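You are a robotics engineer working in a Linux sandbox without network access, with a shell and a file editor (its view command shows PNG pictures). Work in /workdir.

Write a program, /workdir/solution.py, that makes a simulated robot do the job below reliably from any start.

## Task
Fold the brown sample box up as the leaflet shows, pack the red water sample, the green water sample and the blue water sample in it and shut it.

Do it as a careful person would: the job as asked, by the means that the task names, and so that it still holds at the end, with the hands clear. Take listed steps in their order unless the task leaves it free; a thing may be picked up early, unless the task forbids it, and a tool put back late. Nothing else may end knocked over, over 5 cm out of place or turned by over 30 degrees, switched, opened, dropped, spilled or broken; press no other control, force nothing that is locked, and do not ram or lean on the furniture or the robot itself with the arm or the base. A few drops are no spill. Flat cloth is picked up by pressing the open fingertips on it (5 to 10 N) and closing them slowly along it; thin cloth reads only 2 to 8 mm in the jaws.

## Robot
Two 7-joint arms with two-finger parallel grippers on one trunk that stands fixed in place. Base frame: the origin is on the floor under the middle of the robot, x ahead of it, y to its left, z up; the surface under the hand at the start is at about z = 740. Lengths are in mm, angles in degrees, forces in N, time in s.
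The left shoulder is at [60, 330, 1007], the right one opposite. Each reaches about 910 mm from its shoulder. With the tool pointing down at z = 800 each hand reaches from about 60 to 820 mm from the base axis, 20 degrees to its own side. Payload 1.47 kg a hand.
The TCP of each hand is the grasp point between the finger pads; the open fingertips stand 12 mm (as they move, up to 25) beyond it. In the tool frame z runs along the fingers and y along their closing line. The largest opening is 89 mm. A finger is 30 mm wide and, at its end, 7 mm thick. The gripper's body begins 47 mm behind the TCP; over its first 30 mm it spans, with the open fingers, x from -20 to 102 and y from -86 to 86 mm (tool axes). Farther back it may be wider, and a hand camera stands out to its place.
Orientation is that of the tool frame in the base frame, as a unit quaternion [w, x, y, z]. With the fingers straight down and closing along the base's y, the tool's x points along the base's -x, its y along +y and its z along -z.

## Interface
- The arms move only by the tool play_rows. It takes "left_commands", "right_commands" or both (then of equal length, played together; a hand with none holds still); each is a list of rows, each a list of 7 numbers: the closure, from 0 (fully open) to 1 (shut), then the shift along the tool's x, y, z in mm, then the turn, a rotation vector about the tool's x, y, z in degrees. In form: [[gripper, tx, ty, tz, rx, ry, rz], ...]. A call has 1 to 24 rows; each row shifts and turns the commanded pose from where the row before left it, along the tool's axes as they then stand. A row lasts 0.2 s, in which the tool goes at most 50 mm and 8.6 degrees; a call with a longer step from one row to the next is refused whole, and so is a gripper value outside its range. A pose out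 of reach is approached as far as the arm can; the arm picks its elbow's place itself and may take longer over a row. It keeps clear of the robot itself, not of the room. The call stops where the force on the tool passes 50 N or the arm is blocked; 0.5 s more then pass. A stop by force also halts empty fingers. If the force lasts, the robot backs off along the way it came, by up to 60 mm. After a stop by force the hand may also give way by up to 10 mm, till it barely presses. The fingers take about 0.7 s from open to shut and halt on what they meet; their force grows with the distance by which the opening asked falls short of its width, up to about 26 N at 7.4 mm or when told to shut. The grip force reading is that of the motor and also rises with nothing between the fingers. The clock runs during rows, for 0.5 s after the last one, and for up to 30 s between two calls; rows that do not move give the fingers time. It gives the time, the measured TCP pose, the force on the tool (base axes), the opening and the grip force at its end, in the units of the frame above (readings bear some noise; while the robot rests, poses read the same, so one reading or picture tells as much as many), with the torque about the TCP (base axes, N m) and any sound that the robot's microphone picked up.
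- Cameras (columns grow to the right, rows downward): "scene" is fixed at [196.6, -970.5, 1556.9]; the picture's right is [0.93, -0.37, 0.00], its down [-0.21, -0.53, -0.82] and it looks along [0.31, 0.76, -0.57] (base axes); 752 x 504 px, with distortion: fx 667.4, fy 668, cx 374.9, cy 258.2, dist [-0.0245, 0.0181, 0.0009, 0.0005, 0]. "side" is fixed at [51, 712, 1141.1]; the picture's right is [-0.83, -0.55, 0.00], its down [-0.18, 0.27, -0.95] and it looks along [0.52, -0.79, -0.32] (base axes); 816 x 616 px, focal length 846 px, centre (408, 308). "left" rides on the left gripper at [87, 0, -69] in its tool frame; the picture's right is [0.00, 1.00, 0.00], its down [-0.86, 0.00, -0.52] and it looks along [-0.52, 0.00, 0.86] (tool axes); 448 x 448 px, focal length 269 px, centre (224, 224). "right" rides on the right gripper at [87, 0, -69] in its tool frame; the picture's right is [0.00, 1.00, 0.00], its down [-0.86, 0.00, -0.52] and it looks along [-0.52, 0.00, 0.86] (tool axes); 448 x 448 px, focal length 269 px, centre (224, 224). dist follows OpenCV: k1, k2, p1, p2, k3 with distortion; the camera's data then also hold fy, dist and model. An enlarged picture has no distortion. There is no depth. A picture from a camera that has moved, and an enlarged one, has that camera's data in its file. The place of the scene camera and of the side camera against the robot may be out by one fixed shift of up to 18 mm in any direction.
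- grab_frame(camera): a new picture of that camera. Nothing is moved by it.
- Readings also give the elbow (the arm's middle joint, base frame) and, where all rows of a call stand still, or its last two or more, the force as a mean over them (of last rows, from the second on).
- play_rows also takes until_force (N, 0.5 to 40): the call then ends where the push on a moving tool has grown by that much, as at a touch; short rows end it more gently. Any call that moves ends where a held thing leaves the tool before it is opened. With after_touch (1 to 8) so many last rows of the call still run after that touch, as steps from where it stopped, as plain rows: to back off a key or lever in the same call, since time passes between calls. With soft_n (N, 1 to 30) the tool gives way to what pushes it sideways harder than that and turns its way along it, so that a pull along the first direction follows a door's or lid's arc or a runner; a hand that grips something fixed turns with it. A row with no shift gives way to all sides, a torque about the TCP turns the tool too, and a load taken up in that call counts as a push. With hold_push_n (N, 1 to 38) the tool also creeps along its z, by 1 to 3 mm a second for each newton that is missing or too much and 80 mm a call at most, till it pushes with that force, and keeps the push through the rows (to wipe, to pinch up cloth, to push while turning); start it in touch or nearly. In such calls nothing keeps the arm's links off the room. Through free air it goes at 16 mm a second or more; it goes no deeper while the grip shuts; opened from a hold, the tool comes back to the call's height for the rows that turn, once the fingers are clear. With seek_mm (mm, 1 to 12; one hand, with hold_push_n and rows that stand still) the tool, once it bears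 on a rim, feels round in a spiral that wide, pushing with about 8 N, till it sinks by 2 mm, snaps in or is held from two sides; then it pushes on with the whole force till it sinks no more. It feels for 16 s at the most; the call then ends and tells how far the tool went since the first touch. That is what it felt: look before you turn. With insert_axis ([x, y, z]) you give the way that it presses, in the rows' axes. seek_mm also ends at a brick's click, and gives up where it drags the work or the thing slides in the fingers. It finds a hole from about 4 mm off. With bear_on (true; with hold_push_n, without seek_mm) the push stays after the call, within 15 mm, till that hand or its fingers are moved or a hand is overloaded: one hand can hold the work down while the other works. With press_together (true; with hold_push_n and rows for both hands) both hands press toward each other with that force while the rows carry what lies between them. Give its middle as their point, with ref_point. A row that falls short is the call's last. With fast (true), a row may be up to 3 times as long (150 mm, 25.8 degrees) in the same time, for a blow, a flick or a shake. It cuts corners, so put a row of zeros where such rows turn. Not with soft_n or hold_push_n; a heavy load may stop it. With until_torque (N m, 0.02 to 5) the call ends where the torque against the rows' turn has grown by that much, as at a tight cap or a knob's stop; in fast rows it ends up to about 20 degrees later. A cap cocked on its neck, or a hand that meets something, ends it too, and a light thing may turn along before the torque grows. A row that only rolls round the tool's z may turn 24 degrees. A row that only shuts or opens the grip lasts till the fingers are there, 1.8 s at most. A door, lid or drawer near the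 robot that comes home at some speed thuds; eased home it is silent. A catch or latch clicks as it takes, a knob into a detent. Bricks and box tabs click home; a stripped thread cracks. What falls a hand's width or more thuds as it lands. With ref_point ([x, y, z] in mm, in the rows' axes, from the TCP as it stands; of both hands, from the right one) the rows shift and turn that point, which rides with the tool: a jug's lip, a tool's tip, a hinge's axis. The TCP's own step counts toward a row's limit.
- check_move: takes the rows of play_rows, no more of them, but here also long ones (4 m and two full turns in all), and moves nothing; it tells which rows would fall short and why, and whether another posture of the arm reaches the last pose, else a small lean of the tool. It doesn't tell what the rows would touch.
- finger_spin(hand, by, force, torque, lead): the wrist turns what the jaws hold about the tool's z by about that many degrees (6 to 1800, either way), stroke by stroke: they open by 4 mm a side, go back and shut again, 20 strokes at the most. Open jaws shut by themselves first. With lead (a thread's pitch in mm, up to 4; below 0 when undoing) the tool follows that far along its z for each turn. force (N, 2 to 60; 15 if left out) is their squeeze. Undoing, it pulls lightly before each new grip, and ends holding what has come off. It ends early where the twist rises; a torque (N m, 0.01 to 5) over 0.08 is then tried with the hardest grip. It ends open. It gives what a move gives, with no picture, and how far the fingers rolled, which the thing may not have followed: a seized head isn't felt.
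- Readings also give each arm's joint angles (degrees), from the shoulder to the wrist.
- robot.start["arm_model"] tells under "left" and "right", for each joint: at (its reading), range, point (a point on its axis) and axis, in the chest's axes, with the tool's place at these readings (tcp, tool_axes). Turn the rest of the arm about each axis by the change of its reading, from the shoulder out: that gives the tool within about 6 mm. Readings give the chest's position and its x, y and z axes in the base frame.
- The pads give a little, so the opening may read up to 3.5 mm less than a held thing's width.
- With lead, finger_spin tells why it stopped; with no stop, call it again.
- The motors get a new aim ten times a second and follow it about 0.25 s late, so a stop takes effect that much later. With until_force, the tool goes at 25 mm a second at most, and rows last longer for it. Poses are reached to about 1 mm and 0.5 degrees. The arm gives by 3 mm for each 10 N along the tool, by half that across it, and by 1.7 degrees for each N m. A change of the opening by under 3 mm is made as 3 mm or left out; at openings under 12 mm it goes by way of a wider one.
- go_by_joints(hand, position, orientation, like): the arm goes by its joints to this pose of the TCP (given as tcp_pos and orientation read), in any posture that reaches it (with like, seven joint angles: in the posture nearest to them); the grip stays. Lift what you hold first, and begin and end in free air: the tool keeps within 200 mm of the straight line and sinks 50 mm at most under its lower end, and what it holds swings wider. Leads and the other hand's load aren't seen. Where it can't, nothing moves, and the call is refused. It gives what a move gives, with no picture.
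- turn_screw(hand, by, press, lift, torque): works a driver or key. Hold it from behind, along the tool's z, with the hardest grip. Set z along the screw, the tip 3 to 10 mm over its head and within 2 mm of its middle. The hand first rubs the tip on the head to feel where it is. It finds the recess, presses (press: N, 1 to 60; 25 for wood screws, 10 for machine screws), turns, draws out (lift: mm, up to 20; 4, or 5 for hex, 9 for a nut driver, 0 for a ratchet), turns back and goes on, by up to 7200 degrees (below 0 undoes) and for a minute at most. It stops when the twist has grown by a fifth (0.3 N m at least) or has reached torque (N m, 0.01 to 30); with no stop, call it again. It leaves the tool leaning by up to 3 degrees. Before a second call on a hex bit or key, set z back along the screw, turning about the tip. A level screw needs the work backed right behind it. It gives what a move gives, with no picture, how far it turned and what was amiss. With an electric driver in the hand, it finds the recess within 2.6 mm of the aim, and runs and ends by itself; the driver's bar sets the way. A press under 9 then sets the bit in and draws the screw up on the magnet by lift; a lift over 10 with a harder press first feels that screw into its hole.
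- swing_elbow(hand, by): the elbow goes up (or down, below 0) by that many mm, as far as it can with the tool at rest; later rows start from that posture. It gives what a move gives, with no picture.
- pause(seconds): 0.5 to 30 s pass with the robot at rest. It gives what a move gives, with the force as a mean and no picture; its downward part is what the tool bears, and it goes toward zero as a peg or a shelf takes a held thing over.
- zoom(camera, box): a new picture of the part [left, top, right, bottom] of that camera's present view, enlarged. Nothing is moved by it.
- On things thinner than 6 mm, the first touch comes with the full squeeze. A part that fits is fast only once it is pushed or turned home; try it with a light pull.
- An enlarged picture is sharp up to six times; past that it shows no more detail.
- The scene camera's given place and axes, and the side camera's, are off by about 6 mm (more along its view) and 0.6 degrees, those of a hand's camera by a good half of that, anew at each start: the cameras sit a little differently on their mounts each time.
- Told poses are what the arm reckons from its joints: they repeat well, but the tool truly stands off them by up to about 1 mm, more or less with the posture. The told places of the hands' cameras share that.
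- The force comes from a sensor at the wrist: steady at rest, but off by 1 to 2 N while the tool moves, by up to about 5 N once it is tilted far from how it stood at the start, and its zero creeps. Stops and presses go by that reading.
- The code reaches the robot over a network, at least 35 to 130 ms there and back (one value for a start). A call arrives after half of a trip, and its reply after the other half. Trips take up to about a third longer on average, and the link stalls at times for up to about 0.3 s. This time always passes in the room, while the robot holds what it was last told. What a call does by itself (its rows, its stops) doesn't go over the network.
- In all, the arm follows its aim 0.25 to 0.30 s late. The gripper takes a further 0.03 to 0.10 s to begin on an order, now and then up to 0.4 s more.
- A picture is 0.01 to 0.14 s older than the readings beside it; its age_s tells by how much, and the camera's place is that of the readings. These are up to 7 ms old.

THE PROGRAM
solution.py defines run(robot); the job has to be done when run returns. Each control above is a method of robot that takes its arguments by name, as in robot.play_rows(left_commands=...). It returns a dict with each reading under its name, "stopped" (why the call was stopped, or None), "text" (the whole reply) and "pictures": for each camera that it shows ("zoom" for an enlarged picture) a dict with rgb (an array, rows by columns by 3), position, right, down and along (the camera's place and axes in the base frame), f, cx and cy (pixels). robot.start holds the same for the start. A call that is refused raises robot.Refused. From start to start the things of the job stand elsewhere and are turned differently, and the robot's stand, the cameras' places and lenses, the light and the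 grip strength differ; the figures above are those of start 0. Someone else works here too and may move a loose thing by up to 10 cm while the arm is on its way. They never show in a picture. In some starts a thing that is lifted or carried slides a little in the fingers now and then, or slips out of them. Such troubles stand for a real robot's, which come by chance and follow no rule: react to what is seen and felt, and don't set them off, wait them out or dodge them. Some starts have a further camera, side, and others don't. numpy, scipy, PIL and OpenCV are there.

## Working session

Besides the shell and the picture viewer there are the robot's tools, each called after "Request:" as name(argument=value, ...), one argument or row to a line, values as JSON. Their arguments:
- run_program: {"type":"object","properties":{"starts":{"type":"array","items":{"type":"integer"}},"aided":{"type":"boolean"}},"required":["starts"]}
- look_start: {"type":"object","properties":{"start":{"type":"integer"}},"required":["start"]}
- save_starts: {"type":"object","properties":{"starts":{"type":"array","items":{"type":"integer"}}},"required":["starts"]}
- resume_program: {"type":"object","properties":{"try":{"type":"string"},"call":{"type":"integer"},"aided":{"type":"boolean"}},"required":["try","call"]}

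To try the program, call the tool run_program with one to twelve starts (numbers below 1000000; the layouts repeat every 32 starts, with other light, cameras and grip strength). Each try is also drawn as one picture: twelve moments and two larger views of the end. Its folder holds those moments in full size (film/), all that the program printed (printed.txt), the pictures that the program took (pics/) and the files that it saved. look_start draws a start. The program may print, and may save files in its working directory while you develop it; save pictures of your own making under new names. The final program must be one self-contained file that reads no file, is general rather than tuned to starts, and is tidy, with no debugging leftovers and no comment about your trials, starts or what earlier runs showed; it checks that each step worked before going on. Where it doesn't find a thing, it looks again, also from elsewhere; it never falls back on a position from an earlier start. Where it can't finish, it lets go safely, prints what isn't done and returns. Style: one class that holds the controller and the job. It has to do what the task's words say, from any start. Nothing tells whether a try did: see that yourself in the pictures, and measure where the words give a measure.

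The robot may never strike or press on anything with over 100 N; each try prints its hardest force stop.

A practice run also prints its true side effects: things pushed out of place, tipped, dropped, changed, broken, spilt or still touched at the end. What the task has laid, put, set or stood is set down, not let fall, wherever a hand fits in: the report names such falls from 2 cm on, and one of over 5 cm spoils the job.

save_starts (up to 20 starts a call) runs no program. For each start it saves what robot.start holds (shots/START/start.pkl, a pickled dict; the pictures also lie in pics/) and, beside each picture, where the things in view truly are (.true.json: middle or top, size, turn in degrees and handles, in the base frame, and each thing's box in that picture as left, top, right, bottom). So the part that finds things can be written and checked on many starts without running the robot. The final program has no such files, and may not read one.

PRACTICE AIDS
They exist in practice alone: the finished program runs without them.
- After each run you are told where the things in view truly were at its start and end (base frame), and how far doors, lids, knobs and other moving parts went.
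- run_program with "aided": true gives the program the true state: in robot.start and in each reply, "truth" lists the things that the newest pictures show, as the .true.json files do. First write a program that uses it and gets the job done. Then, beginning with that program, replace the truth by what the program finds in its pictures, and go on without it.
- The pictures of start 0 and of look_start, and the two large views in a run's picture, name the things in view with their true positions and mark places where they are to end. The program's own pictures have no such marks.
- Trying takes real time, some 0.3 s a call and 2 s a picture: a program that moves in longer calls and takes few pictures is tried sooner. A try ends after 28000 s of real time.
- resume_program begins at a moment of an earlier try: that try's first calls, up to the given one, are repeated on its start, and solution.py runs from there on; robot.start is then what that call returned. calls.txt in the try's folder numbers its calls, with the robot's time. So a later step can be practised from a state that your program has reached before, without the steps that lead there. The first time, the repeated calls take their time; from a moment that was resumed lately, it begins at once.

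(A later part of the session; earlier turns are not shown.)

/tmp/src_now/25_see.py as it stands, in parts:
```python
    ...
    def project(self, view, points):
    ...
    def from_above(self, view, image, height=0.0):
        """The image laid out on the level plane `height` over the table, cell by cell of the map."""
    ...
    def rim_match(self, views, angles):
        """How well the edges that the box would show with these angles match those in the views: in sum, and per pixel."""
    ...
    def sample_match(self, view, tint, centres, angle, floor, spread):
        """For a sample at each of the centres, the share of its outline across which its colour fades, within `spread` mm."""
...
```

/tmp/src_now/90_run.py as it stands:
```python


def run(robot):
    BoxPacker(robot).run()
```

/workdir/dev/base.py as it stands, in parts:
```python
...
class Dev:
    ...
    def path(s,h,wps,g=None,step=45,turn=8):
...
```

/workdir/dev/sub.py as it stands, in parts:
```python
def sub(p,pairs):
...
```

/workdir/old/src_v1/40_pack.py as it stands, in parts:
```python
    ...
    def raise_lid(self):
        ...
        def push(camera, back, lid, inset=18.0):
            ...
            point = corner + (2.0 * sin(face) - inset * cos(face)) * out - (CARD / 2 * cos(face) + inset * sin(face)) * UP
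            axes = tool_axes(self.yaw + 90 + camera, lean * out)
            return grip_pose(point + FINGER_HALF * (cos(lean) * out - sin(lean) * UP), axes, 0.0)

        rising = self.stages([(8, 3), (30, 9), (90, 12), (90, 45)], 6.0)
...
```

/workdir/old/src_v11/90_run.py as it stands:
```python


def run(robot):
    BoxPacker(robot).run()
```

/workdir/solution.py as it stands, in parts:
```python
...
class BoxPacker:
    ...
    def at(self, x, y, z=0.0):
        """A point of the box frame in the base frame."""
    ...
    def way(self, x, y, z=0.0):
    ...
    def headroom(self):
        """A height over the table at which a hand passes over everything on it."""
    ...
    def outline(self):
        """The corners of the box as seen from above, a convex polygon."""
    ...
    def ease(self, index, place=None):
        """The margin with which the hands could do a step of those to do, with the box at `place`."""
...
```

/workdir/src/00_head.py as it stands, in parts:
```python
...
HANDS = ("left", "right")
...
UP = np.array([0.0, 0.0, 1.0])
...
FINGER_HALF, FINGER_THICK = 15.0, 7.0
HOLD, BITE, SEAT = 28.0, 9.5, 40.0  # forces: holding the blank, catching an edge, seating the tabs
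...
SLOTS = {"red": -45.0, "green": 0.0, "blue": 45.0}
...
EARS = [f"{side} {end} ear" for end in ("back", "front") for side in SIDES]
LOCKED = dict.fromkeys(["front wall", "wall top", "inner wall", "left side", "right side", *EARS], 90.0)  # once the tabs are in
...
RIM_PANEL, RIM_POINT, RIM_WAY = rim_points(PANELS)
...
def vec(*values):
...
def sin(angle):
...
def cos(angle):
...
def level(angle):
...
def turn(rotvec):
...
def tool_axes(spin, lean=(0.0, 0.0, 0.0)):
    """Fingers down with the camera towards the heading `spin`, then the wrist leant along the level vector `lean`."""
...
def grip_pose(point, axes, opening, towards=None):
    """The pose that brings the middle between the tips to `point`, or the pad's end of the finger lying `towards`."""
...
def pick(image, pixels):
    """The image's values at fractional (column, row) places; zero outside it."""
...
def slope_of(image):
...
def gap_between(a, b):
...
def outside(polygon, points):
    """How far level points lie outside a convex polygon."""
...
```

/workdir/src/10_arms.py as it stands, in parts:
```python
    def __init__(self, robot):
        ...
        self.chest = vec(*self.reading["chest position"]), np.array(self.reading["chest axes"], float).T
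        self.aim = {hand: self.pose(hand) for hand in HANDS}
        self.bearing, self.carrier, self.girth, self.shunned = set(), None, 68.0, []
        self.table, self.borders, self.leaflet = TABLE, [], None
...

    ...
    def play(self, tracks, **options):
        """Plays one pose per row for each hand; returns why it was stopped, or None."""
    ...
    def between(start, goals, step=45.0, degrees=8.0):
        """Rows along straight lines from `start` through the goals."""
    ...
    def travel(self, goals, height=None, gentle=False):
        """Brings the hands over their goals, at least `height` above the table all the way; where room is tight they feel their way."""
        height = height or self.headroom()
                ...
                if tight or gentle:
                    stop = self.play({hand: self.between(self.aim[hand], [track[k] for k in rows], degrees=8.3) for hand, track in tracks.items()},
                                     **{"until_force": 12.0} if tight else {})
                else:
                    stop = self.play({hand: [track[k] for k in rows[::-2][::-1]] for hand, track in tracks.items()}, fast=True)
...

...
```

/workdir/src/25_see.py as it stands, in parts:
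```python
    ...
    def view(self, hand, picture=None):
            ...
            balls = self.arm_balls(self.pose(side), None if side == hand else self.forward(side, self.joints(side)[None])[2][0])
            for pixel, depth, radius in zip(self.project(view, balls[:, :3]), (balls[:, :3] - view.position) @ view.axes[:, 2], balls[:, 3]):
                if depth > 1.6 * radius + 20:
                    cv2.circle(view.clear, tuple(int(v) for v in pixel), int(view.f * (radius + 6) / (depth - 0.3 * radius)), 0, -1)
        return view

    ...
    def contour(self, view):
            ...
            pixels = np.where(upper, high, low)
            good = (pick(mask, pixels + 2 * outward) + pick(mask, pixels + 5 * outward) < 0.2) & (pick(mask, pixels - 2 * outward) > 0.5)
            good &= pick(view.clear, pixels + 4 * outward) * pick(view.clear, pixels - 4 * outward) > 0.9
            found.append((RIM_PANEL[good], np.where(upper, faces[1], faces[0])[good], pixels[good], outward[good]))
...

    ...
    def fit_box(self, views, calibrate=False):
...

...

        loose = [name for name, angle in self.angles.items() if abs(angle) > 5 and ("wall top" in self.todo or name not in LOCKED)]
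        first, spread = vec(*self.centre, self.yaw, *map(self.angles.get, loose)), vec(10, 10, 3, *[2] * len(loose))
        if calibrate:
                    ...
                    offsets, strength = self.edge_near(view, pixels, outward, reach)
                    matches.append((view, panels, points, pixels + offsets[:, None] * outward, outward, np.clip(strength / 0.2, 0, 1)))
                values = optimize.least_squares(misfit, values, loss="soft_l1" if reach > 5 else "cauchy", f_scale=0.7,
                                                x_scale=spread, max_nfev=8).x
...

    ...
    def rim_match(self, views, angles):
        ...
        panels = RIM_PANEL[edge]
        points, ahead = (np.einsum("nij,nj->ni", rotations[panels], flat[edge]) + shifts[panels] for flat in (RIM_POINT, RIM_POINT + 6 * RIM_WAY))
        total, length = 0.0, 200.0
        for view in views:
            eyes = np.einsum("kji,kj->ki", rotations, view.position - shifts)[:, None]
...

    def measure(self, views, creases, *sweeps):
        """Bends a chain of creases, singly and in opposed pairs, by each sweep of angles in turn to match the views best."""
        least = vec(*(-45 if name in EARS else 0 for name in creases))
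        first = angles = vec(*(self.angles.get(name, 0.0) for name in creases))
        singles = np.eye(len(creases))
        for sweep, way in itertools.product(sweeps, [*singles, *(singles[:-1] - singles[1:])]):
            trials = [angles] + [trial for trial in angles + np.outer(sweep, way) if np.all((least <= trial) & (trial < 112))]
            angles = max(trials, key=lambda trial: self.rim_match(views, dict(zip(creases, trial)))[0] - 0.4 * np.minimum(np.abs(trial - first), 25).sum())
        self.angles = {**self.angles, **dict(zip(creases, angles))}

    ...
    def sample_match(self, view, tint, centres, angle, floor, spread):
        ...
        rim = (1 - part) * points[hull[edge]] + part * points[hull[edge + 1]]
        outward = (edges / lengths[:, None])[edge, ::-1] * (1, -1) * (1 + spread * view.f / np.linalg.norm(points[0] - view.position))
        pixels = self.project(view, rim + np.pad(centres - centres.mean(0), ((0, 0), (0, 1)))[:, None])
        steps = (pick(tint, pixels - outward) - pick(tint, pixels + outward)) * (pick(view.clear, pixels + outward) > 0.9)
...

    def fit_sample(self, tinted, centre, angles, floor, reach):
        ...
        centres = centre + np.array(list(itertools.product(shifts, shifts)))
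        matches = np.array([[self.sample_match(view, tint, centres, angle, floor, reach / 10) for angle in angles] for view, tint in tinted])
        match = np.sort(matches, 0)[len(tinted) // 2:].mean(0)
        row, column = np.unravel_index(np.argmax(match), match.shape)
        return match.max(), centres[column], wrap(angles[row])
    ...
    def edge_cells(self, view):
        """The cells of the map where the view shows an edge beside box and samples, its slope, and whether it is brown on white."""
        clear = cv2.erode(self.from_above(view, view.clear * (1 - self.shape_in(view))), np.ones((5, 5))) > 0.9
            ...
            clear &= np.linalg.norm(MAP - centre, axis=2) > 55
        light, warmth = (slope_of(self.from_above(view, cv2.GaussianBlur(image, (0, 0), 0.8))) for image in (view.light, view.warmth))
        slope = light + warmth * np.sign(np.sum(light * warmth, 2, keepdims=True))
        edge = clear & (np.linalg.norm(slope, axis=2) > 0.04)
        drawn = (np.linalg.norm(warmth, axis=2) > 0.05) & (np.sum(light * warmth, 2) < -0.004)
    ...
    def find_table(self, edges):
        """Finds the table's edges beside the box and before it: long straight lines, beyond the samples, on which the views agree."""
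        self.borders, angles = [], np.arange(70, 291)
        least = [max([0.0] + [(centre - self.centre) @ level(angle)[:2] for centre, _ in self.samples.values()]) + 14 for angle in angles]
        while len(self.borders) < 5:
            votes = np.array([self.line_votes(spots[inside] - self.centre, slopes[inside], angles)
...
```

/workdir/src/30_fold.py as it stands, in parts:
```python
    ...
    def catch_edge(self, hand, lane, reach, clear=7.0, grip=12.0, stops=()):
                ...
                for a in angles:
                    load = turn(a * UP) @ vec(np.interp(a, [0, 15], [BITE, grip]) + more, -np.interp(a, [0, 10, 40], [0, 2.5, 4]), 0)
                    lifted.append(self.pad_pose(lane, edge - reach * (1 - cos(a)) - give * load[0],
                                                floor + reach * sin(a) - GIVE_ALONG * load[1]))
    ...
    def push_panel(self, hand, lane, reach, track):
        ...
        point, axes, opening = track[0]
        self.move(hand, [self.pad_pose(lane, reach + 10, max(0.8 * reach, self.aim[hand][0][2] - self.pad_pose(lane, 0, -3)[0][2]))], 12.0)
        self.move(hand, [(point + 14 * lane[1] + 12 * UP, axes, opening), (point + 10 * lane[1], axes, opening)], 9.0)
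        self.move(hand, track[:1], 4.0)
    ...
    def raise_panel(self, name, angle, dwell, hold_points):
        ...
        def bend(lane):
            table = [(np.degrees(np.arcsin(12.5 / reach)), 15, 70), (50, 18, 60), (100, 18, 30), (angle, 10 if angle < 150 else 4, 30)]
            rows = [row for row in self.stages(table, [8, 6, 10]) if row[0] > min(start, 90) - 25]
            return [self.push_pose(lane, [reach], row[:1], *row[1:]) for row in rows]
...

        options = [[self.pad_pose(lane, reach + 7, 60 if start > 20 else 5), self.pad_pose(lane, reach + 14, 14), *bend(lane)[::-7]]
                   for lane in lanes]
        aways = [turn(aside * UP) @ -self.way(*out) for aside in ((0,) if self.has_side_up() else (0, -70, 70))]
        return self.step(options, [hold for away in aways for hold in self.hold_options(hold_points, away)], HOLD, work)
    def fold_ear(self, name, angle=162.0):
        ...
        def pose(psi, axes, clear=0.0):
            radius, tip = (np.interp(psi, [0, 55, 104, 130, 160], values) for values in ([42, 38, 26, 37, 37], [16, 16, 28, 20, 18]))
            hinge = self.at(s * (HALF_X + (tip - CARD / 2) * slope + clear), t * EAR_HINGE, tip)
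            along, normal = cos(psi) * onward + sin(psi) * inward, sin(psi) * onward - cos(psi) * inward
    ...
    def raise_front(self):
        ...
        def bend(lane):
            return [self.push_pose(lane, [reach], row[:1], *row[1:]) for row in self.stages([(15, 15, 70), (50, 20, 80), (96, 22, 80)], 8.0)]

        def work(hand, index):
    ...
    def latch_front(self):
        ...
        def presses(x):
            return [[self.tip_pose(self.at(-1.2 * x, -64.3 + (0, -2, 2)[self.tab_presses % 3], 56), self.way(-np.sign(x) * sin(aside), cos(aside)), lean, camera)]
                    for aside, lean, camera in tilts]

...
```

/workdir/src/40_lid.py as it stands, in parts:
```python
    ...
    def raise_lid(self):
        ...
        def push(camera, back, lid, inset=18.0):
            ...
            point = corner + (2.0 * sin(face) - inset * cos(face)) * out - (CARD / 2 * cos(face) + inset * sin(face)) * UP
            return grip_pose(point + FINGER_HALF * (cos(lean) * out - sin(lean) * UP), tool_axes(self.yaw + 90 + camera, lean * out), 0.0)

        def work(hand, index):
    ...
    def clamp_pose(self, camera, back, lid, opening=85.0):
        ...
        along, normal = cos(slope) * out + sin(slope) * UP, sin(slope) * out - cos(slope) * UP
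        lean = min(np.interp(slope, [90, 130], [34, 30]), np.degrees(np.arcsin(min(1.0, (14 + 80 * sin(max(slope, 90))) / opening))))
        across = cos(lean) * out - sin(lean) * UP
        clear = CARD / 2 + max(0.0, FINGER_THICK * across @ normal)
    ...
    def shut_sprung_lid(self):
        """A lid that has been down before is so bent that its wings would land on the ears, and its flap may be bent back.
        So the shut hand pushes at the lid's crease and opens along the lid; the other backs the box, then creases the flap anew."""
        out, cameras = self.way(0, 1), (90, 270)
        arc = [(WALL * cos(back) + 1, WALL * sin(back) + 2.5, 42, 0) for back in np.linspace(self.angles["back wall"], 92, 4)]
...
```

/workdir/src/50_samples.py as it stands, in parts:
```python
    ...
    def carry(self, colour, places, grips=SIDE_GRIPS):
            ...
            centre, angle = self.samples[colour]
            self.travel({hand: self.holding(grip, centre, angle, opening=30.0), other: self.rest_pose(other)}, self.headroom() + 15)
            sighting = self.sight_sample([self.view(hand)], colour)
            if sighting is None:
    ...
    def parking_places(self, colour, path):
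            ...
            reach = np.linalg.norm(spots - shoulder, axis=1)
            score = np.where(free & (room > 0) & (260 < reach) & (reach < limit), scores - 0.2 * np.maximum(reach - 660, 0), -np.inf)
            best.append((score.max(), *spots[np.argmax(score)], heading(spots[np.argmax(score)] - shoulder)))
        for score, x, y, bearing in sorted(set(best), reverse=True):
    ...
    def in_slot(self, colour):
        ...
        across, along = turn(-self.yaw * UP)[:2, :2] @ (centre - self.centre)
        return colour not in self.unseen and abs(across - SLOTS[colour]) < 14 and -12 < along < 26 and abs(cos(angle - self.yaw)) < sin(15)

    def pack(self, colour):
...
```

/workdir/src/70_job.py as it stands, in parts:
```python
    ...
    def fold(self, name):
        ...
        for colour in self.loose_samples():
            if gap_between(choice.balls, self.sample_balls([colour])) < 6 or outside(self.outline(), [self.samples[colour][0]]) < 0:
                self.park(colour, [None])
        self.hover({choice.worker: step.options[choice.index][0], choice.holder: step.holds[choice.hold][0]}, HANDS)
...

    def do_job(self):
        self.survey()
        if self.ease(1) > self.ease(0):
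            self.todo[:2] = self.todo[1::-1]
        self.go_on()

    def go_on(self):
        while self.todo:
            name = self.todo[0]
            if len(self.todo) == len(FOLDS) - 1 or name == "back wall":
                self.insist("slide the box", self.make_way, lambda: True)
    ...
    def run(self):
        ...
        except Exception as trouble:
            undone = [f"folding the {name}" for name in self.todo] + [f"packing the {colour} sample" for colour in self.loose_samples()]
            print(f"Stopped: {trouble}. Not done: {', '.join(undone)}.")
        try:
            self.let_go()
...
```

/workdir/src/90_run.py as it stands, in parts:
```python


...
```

```bash
cd /workdir; cat > /tmp/e.py <<'EOF'
import sys; sys.path.insert(0,'dev')
from sub import sub
sub('src/00_head.py',[
('''        self.aim = {hand: self.pose(hand) for hand in HANDS}
''','''        self.aim, self.rows_done = {hand: self.pose(hand) for hand in HANDS}, 0
'''),
]) if 'self.aim = {hand' in open('src/00_head.py').read() else sub('src/10_arms.py',[
('''        self.aim = {hand: self.pose(hand) for hand in HANDS}
''','''        self.aim, self.rows_done = {hand: self.pose(hand) for hand in HANDS}, 0
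''')])
sub('src/10_arms.py',[
('''"""Brings the hands over their goals, at least `height` above the table all the way; where room is tight they feel their way."""''',
 '''"""Brings the hands over their goals, keeping `height` above the table; where room is tight they feel their way."""'''),
('''                    stop = self.play({hand: self.between(self.aim[hand], [track[k] for k in rows], degrees=8.3) for hand, track in tracks.items()},
                                     **{"until_force": 12.0} if tight else {})
''','''                    slow = {hand: self.between(self.aim[hand], [track[k] for k in rows], degrees=8.3)
                            for hand, track in tracks.items()}
                    stop = self.play(slow, until_force=12.0) if tight else self.play(slow)
'''),
])
sub('src/25_see.py',[
('''            for pixel, depth, radius in zip(self.project(view, balls[:, :3]), (balls[:, :3] - view.position) @ view.axes[:, 2], balls[:, 3]):
                if depth > 1.6 * radius + 20:
                    cv2.circle(view.clear, tuple(int(v) for v in pixel), int(view.f * (radius + 6) / (depth - 0.3 * radius)), 0, -1)
''','''            depths = (balls[:, :3] - view.position) @ view.axes[:, 2]
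            for pixel, depth, radius in zip(self.project(view, balls[:, :3]), depths, balls[:, 3]):
                if depth > 1.6 * radius + 20:
                    size = int(view.f * (radius + 6) / (depth - 0.3 * radius))
                    cv2.circle(view.clear, tuple(int(v) for v in pixel), size, 0, -1)
'''),
('''            good = (pick(mask, pixels + 2 * outward) + pick(mask, pixels + 5 * outward) < 0.2) & (pick(mask, pixels - 2 * outward) > 0.5)
''','''            good = pick(mask, pixels + 2 * outward) + pick(mask, pixels + 5 * outward) < 0.2
            good &= pick(mask, pixels - 2 * outward) > 0.5
'''),
('''        loose = [name for name, angle in self.angles.items() if abs(angle) > 5 and ("wall top" in self.todo or name not in LOCKED)]
''','''        locked = () if "wall top" in self.todo else LOCKED
        loose = [name for name, angle in self.angles.items() if abs(angle) > 5 and name not in locked]
'''),
('''                    matches.append((view, panels, points, pixels + offsets[:, None] * outward, outward, np.clip(strength / 0.2, 0, 1)))
''','''                    targets = pixels + offsets[:, None] * outward
                    matches.append((view, panels, points, targets, outward, np.clip(strength / 0.2, 0, 1)))
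'''),
('''        points, ahead = (np.einsum("nij,nj->ni", rotations[panels], flat[edge]) + shifts[panels] for flat in (RIM_POINT, RIM_POINT + 6 * RIM_WAY))
''','''        points, ahead = (np.einsum("nij,nj->ni", rotations[panels], flat[edge]) + shifts[panels]
                         for flat in (RIM_POINT, RIM_POINT + 6 * RIM_WAY))
'''),
('''        least = vec(*(-45 if name in EARS else 0 for name in creases))
''','''        def score(trial):
            return self.rim_match(views, dict(zip(creases, trial)))[0] - 0.4 * np.minimum(np.abs(trial - first), 25).sum()

        least = vec(*(-45 if name in EARS else 0 for name in creases))
'''),
('''            trials = [angles] + [trial for trial in angles + np.outer(sweep, way) if np.all((least <= trial) & (trial < 112))]
            angles = max(trials, key=lambda trial: self.rim_match(views, dict(zip(creases, trial)))[0] - 0.4 * np.minimum(np.abs(trial - first), 25).sum())
''','''            trials = [trial for trial in angles + np.outer(sweep, way) if np.all((least <= trial) & (trial < 112))]
            angles = max([angles, *trials], key=score)
'''),
('''        outward = (edges / lengths[:, None])[edge, ::-1] * (1, -1) * (1 + spread * view.f / np.linalg.norm(points[0] - view.position))
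''','''        blur = 1 + spread * view.f / np.linalg.norm(points[0] - view.position)
        outward = (edges / lengths[:, None])[edge, ::-1] * (blur, -blur)
'''),
('''        matches = np.array([[self.sample_match(view, tint, centres, angle, floor, reach / 10) for angle in angles] for view, tint in tinted])
''','''        matches = np.array([[self.sample_match(view, tint, centres, angle, floor, reach / 10) for angle in angles]
                            for view, tint in tinted])
'''),
('"""The cells of the map where the view shows an edge beside box and samples, its slope, and whether it is brown on white."""',
 '"""The map\'s cells where the view shows an edge beside box and samples, its slope, and whether it is brown on white."""'),
('''        light, warmth = (slope_of(self.from_above(view, cv2.GaussianBlur(image, (0, 0), 0.8))) for image in (view.light, view.warmth))
''','''        light, warmth = (slope_of(self.from_above(view, cv2.GaussianBlur(image, (0, 0), 0.8)))
                         for image in (view.light, view.warmth))
'''),
('"""Finds the table\'s edges beside the box and before it: long straight lines, beyond the samples, on which the views agree."""',
 '"""Finds the table\'s near and side edges: long straight lines, beyond the samples, on which the views agree."""'),
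('''        least = [max([0.0] + [(centre - self.centre) @ level(angle)[:2] for centre, _ in self.samples.values()]) + 14 for angle in angles]
''','''        things = np.array([self.centre, *(centre for centre, _ in self.samples.values())]) - self.centre
        least = [(things @ level(angle)[:2]).max() + 14 for angle in angles]
'''),
])
sub('src/30_fold.py',[
('''                    load = turn(a * UP) @ vec(np.interp(a, [0, 15], [BITE, grip]) + more, -np.interp(a, [0, 10, 40], [0, 2.5, 4]), 0)
''','''                    inwards, upwards = np.interp(a, [0, 15], [BITE, grip]) + more, np.interp(a, [0, 10, 40], [0, 2.5, 4])
                    load = turn(a * UP) @ vec(inwards, -upwards, 0)
'''),
('''        self.move(hand, [self.pad_pose(lane, reach + 10, max(0.8 * reach, self.aim[hand][0][2] - self.pad_pose(lane, 0, -3)[0][2]))], 12.0)
''','''        height = self.aim[hand][0][2] - self.pad_pose(lane, 0, -3)[0][2]
        self.move(hand, [self.pad_pose(lane, reach + 10, max(0.8 * reach, height))], 12.0)
'''),
('''            table = [(np.degrees(np.arcsin(12.5 / reach)), 15, 70), (50, 18, 60), (100, 18, 30), (angle, 10 if angle < 150 else 4, 30)]
''','''            ajar = np.degrees(np.arcsin(12.5 / reach))
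            table = [(ajar, 15, 70), (50, 18, 60), (100, 18, 30), (angle, 10 if angle < 150 else 4, 30)]
'''),
('''        options = [[self.pad_pose(lane, reach + 7, 60 if start > 20 else 5), self.pad_pose(lane, reach + 14, 14), *bend(lane)[::-7]]
                   for lane in lanes]
''','''        options = [[self.pad_pose(lane, reach + 7, 60 if start > 20 else 5), self.pad_pose(lane, reach + 14, 14),
                    *bend(lane)[::-7]] for lane in lanes]
'''),
('''            radius, tip = (np.interp(psi, [0, 55, 104, 130, 160], values) for values in ([42, 38, 26, 37, 37], [16, 16, 28, 20, 18]))
''','''            radius = np.interp(psi, [0, 55, 104, 130], [42, 38, 26, 37])
            tip = np.interp(psi, [55, 104, 130, 160], [16, 28, 20, 18])
'''),
('''            return [self.push_pose(lane, [reach], row[:1], *row[1:]) for row in self.stages([(15, 15, 70), (50, 20, 80), (96, 22, 80)], 8.0)]
''','''            table = [(15, 15, 70), (50, 20, 80), (96, 22, 80)]
            return [self.push_pose(lane, [reach], row[:1], *row[1:]) for row in self.stages(table, 8.0)]
'''),
('''            return [[self.tip_pose(self.at(-1.2 * x, -64.3 + (0, -2, 2)[self.tab_presses % 3], 56), self.way(-np.sign(x) * sin(aside), cos(aside)), lean, camera)]
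''','''            point = self.at(-1.2 * x, -64.3 + (0, -2, 2)[self.tab_presses % 3], 56)
            return [[self.tip_pose(point, self.way(-np.sign(x) * sin(aside), cos(aside)), lean, camera)]
'''),
])
sub('src/40_lid.py',[
('''            return grip_pose(point + FINGER_HALF * (cos(lean) * out - sin(lean) * UP), tool_axes(self.yaw + 90 + camera, lean * out), 0.0)
''','''            axes = tool_axes(self.yaw + 90 + camera, lean * out)
            return grip_pose(point + FINGER_HALF * (cos(lean) * out - sin(lean) * UP), axes, 0.0)
'''),
('''        lean = min(np.interp(slope, [90, 130], [34, 30]), np.degrees(np.arcsin(min(1.0, (14 + 80 * sin(max(slope, 90))) / opening))))
''','''        drop = 14 + 80 * sin(max(slope, 90))
        lean = min(np.interp(slope, [90, 130], [34, 30]), np.degrees(np.arcsin(min(1.0, drop / opening))))
'''),
('''        """A lid that has been down before is so bent that its wings would land on the ears, and its flap may be bent back.
        So the shut hand pushes at the lid's crease and opens along the lid; the other backs the box, then creases the flap anew."""
''','''        """A lid that has sprung open is so bent that its wings would land on the ears, and its flap may be bent back.
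        So the shut hand pushes at the lid's crease and opens along the lid, while the other one backs the box and then
        creases the flap anew."""
'''),
])
sub('src/50_samples.py',[
('''            self.travel({hand: self.holding(grip, centre, angle, opening=30.0), other: self.rest_pose(other)}, self.headroom() + 15)
''','''            over = self.holding(grip, centre, angle, opening=30.0)
            self.travel({hand: over, other: self.rest_pose(other)}, self.headroom() + 15)
'''),
('''            score = np.where(free & (room > 0) & (260 < reach) & (reach < limit), scores - 0.2 * np.maximum(reach - 660, 0), -np.inf)
''','''            usable = free & (room > 0) & (260 < reach) & (reach < limit)
            score = np.where(usable, scores - 0.2 * np.maximum(reach - 660, 0), -np.inf)
'''),
('''        return colour not in self.unseen and abs(across - SLOTS[colour]) < 14 and -12 < along < 26 and abs(cos(angle - self.yaw)) < sin(15)
''','''        lengthwise = abs(cos(angle - self.yaw)) < sin(15)
        return colour not in self.unseen and lengthwise and abs(across - SLOTS[colour]) < 14 and -12 < along < 26
'''),
])
sub('src/70_job.py',[
('''            if gap_between(choice.balls, self.sample_balls([colour])) < 6 or outside(self.outline(), [self.samples[colour][0]]) < 0:
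''','''            on_blank = outside(self.outline(), [self.samples[colour][0]]) < 0
            if on_blank or gap_between(choice.balls, self.sample_balls([colour])) < 6:
'''),
('''            undone = [f"folding the {name}" for name in self.todo] + [f"packing the {colour} sample" for colour in self.loose_samples()]
''','''            undone = [f"folding the {name}" for name in self.todo]
            undone += [f"packing the {colour} sample" for colour in self.loose_samples()]
'''),
('''    def do_job(self):
        self.survey()
        if self.ease(1) > self.ease(0):
            self.todo[:2] = self.todo[1::-1]
        self.go_on()

    def go_on(self):
''','''    def do_job(self):
        """Begins with the side that is easier to reach: once it stands, the box can be slid by it."""
        self.survey()
        if self.ease(1) > self.ease(0):
            self.todo[:2] = self.todo[1::-1]
        self.go_on()

    def go_on(self):
        """Works through the steps to do; the samples go in before the lid is raised."""
'''),
])
EOF
python3 /tmp/e.py && python3 build.py && awk 'length>130' solution.py; grep -v "The box is" /tmp/dryA0.txt /tmp/dryA1.txt | cut -d: -f2-;  (OMP_NUM_THREADS=1 python3 dev/dry.py $(seq 0 15) > /tmp/dryB0.txt 2>&1 & OMP_NUM_THREADS=1 python3 dev/dry.py $(seq 16 31) > /tmp/dryB1.txt 2>&1 &) ; sleep 1
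```

```text
0 DRAG@2[500,-30, 60] sq sq packr packg packb minM 8 cpu 18
1 parkg[700,320] parkb[760,200] DRAG@2[560,60,-210] sq sq packr packg packb minM 7 cpu 47
2 DRAG@2[380,60,-150] sq sq packr packg packb minM 9 cpu 22
3 DRAG@2[440,-60,-30] parkr[520,300] sq sq packr packg packb minM 11 cpu 17
4 parkb[700,300] parkr[760,200] parkg[780,400] DRAG@2[560,60,-210] sq sq DRAG@11[620, -60,-330] packr packg packb minM 6 cpu 32
5 parkr[700,240] parkg[740,360] DRAG@2[530,30,-210] sq sq packr packg packb minM 11 cpu 31
6 parkr[560,-360] parkg[680,100] DRAG@2[440, -30,-180] sq sq packr packg packb minM 16 cpu 30
7 parkr[680,240] DRAG@2[470,-60,-60] sq sq DRAG@12[470,-60,-30] packr packg packb minM 6 cpu 59
8 parkr[700,240] DRAG@2[470,-60,-60] sq sq DRAG@12[470,-60,-30] packr packg packb minM 6 cpu 47
9 parkr[620,180] parkg[740,280] DRAG@2[560, -60,-150] sq sq DRAG@10[620,60,-210] packr packg packb minM 3 cpu 45
10 parkr[640,160] DRAG@2[560,-120,60] parkg[720,260] sq sq DRAG@12[560,-150, 0] packr packg packb minM 7 cpu 50
11 parkr[600,-400] DRAG@2[470,-120, -60] sq sq DRAG@12[470,-120, -30] packr packg packb minM 6 cpu 40
12 parkr[580,-300] DRAG@2[560,60,-210] sq sq packr packg packbFAIL parkb[700,-180] packb minM 7 cpu 24
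13 parkr[540,-360] parkg[580,120] DRAG@2[410,-120, -90] sq sq DRAG@13[410,-120,-120] packr packg packb minM 10 cpu 52
14 parkr[740,280] parkg[780,120] DRAG@2[560, -30,-240] sq sq DRAG@11[590,30,-210] packr packg packb minM 8 cpu 40
15 parkg[420,260] parkb[620,320] DRAG@2[560,60,-210] sq sq packr packg packb minM 7 cpu 55
16 DRAG@2[380, 30,-60] parkr[280,-180] sq sq packr packg packb minM 13 cpu 20
17 parkr[320,160] DRAG@2[470,-30,150] sq sq packr packg packb minM 8 cpu 24
18 parkr[720,320] parkg[760,200] parkb[800,420] DRAG@2[560,60,-210] sq sq packr packg packb minM 7 cpu 45
19 parkg[620,180] parkr[540,-360] DRAG@2[470, 0,-180] sq sq packr packg packb minM 8 cpu 21
20 parkg[640, 40] DRAG@2[470,-210,-0] sq sq packr packg packb minM 13 cpu 15
21 parkg[700,300] DRAG@2[560,60,-210] sq sq parkr[740,-100] packr packg packb minM 7 cpu 23
22 parkr[700,-240] parkg[600,-340] DRAG@2[470, 0,-180] parkb[660,140] sq sq packr packg packb minM 8 cpu 18
While trying to pack the red sample: stopped in row 1.
While trying to pack the red sample: stopped in row 1.
While trying to pack the red sample: stopped in row 1.
While trying to pack the red sample: stopped in row 1.
While trying to pack the red sample: stopped in row 1.
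Stopped: could not pack the red sample. Not done: folding the back wall, folding the lid, packing the red sample, packing the green sample, packing the blue sample.
23 parkr[280,280] DRAG@2[380,-60,-30] sq sq minM 9 cpu 17
24 parkr[680,300] parkg[620,-320] DRAG@2[560,60,-210] sq sq packr packg packb minM 7 cpu 45
25 parkg[580,-340] parkb[600,220] DRAG@2[470, 0,-180] sq sq packr packg packb minM 8 cpu 60
26 parkr[660,-240] parkg[700,300] DRAG@2[560,60,-210] sq sq DRAG@12[560,60,-180] packr packg packb minM 7 cpu 45
27 parkg[540,-360] DRAG@2[470, 0,-180] sq sq packr packg packb minM 8 cpu 31
28 DRAG@2[410, -30,-120] sq sq parkg[660,100] packr packg packb minM 10 cpu 17
29 parkr[600,-420] parkg[640,180] DRAG@2[470,-210, 0] sq sq packr packg packb minM 13 cpu 45
30 parkg[540,180] DRAG@2[380, -30,-120] parkr[280,200] sq sq packr packg packb minM 10 cpu 18
31 parkr[480,320] parkb[600,340] DRAG@2[530,90,-210] sq sq DRAG@11[620,60,-210] packr packgFAIL parkg[480,260] packg packb minM 10 cpu 46
```

```bash
cd /workdir; sleep 45; cat /tmp/dryB0.txt /tmp/dryB1.txt; python3 build.py dev runs/064_start3081 376; sed -n 374,379p runs/064_start3081/calls.txt | cut -c1-120
```

```text
The box is folded, packed and shut.
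0 DRAG@2[500,-30, 60] sq sq packr packg packb minM 8 cpu 15
The box is folded, packed and shut.
1 parkg[700,320] parkb[760,200] DRAG@2[560,60,-210] sq sq packr packg packb minM 7 cpu 41
The box is folded, packed and shut.
16 DRAG@2[380, 30,-60] parkr[280,-180] sq sq packr packg packb minM 13 cpu 17
The box is folded, packed and shut.
17 parkr[320,160] DRAG@2[470,-30,150] sq sq packr packg packb minM 8 cpu 21
state of call 366 ['back wall']
374 722.0 s play_rows
375 723.2 s play_rows
376 726.5 s play_rows
377 727.3 s play_rows
378 730.6 s play_rows
379 730.8 s grab_frame
```

Request:
resume_program(
  try="runs/064_start3081",
  call=376,
  aided=true,
)

```text
start 3081: the program ran to its end; ended at 932 s after 121 calls; force stops 0; side effects: none; picture: runs/075_start3081/film.png
truly, at the start (base frame, mm): brown sample box middle [584.0, 28.0, 741.0], turned -120.0 degrees; red water sample middle [480.0, -119.0, 754.0], turned 104.0 degrees; brown sample box inside top [586.0, 28.0, 743.0], turned -120.0 degrees; green water sample middle [604.0, -197.0, 754.0], turned -8.0 degrees; blue water sample middle [747.0, 159.0, 754.0], turned -120.0 degrees; brown sample box inner wall middle [465.0, 98.0, 741.0], turned to -0.0 degrees (shut 90.0, open 0.0); brown sample box wall top middle [486.0, 85.0, 741.0], turned to -0.0 degrees (shut 90.0, open 0.0); brown sample box left front ear middle [558.0, 163.0, 741.0], turned to -0.0 degrees (shut 90.0, open 0.0); brown sample box front wall middle [508.0, 73.0, 741.0], turned to -0.0 degrees (shut 90.0, open 0.0); brown sample box right front ear middle [454.0, -15.0, 741.0], turned to -0.0 degrees (shut 90.0, open 0.0); brown sample box right side middle [532.0, -61.0, 741.0], turned to 0.0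 degrees (shut 90.0, open 0.0); brown sample box right back ear middle [608.0, -105.0, 741.0], turned to 0.0 degrees (shut 90.0, open 0.0); brown sample box left side middle [636.0, 118.0, 741.0], turned to 0.0 degrees (shut 90.0, open 0.0); brown sample box right lid wing middle [688.0, -139.0, 741.0], turned to 0.0 degrees (shut 90.0, open 0.0); brown sample box left back ear middle [712.0, 73.0, 741.0], turned to 0.0 degrees (shut 90.0, open 0.0); brown sample box back wall middle [660.0, -16.0, 741.0], turned to -0.0 degrees (shut 90.0, open 0.0)
truly, at the end (base frame, mm): brown sample box middle [632.0, 66.0, 741.0], turned 150.0 degrees; red water sample middle [672.0, 36.0, 757.0], turned -119.0 degrees; brown sample box inside top [631.0, 64.0, 743.0], turned 150.0 degrees; green water sample middle [631.0, 60.0, 757.0], turned -119.0 degrees; blue water sample middle [593.0, 84.0, 757.0], turned -119.0 degrees
truly, parts that move: brown sample box inner wall turns from 90 (shut) to 0 (open) degrees: -0 at the start, -0 to 143.4 on the way, 92.6 at the end; brown sample box wall top turns from 90 (shut) to 0 (open) degrees: -0 at the start, -0 to 88.7 on the way, 86.4 at the end; brown sample box left front ear turns from 90 (shut) to 0 (open) degrees: -0 at the start, -27.9 to 163.3 on the way, 89.5 at the end; brown sample box front wall turns from 90 (shut) to 0 (open) degrees: -0 at the start, -0.2 to 91.2 on the way, 89.3 at the end; brown sample box right front ear turns from 90 (shut) to 0 (open) degrees: -0 at the start, -57.1 to 160.3 on the way, 89.6 at the end; brown sample box right side turns from 90 (shut) to 0 (open) degrees: 0 at the start, 0 to 153.9 on the way, 90.6 at the end; brown sample box right back ear turns from 90 (shut) to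 0 (open) degrees: 0 at the start, -57 to 157.3 on the way, 89.4 at the end; brown sample box left side turns from 90 (shut) to 0 (open) degrees: 0 at the start, 0 to 146.3 on the way, 90.2 at the end
The box is folded, packed and shut.
```

```bash
cd /workdir; grep -E "##" runs/075_start3081/log.txt | cut -c1-170 | head -30; cat /tmp/dryA0.txt /tmp/dryA1.txt | sed 's/ cpu.*//' > /tmp/a;  cat /tmp/dryB0.txt /tmp/dryB1.txt | sed 's/ cpu.*//' > /tmp/b; wc -l /tmp/a /tmp/b; diff /tmp/a /tmp/b
```

```text
[377 728s] ####  slide the box
[377 728s] ####  pack the red sample
[377 728s] ## carry red (array([621.2, 178.1]), np.float64(-15.0)) -> (array([664.6,  31.2]), np.float64(-120.41586557910429))
[377 728s] ## grip ('left', (0, 0, 0), 8.0)
[380 732s] ## grip None
[380 732s] ## carried False (array([638.9,  90.4]), np.float64(-12.0))
[380 732s] ## grip ('right', (90, 20, 9), 24.0)
[380 732s] ## carry red (array([638.9,  90.4]), np.float64(-12.0)) -> (array([ 660., -280.]), 4.763641690726178)
[380 732s] ## grip ('right', (90, 20, 9), 24.0)
[394 754s] ## carried True (array([ 660., -280.]), 4.763641690726178)
[394 754s] ## carry red (array([ 660., -280.]), 4.763641690726178) -> (array([664.6,  31.2]), np.float64(-120.41586557910429))
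[394 754s] ## grip ('right', (0, 0, 0), 24.0)
[406 773s] ## carried True (array([664.6,  31.2]), np.float64(-120.41586557910429))
[409 780s] ## UNTWIST [ -6.    5.7  28.8  96.4  -2.8  78.8 113. ] [ 65.5   1.1 -54.2 101.3   0.7  78.5 101.1] [ -6.    5.8  28.8  96.4  -2.8  78.8 113.1] [-16.  -46.7  -0
[413 784s] ## check1 0.37  at [628.3  60.6] -210.4  err [ 1.5 -0.6] -0.4  true Ls=90 Rs=91 Lf=90 Rf=90 Lb=90 Rb=88 A=89 B=87 C=92 Lw=94 Rw=95 F=53
[413 784s] ####  pack the green sample
[413 784s] ## carry green (array([719.2, 279.7]), np.float64(-2.0)) -> (array([626.3,  57.1]), np.float64(-120.42297242253966))
[413 784s] ## grip ('left', (0, 0, 0), 24.0)
[425 806s] ## carried True (array([626.3,  57.1]), np.float64(-120.42297242253966))
[429 810s] ## check1 0.37  at [628.2  60.4] -210.4  err [ 1.5 -0.8] -0.4  true Ls=90 Rs=91 Lf=90 Rf=90 Lb=90 Rb=88 A=89 B=87 C=92 Lw=94 Rw=95 F=53
[429 810s] ####  pack the blue sample
[429 810s] ## carry blue (array([750.2, 160. ]), np.float64(-120.0)) -> (array([587.4,  79.7]), np.float64(-120.39211206260023))
[429 810s] ## grip ('left', (180, 20, 0), 24.0)
[440 828s] ## carried True (array([587.4,  79.7]), np.float64(-120.39211206260023))
[444 831s] ## check1 0.38  at [628.3  60.5] -210.4  err [ 1.5 -0.7] -0.4  true Ls=90 Rs=91 Lf=90 Rf=90 Lb=90 Rb=88 A=89 B=87 C=92 Lw=94 Rw=95 F=53
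[444 831s] ####  fold the back wall
[448 836s] ## agreement 0.81 1.5 0.2
[448 836s] ## hover at [628.3  60.5] -210.4  err [ 1.6 -0.6] -0.3  true Ls=90 Rs=91 Lf=90 Rf=90 Lb=90 Rb=88 A=89 B=87 C=92 Lw=94 Rw=95 F=53
[449 838s] ## pair 7 right 2 left 0
[467 878s] ## check1 0.35  at [630.5  59.6] -210.0 D=50 L=22 err [ 1.6 -1.1] -0.2  true Ls=90 Rs=91 Lf=90 Rf=90 Lb=90 Rb=88 A=89 B=87 C=92 D=49 L=23 Lw=94 Rw=90 F=53
  69 /tmp/a
  69 /tmp/b
 138 total
```

```bash
cd /workdir; cp -r src old/src_v12; python3 build.py; cp solution.py old/final_v12.py; tail -5 solution.py
```

```text
            print(f"The hands stay where they are: {trouble}.")


def run(robot):
    BoxPacker(robot).run()
```

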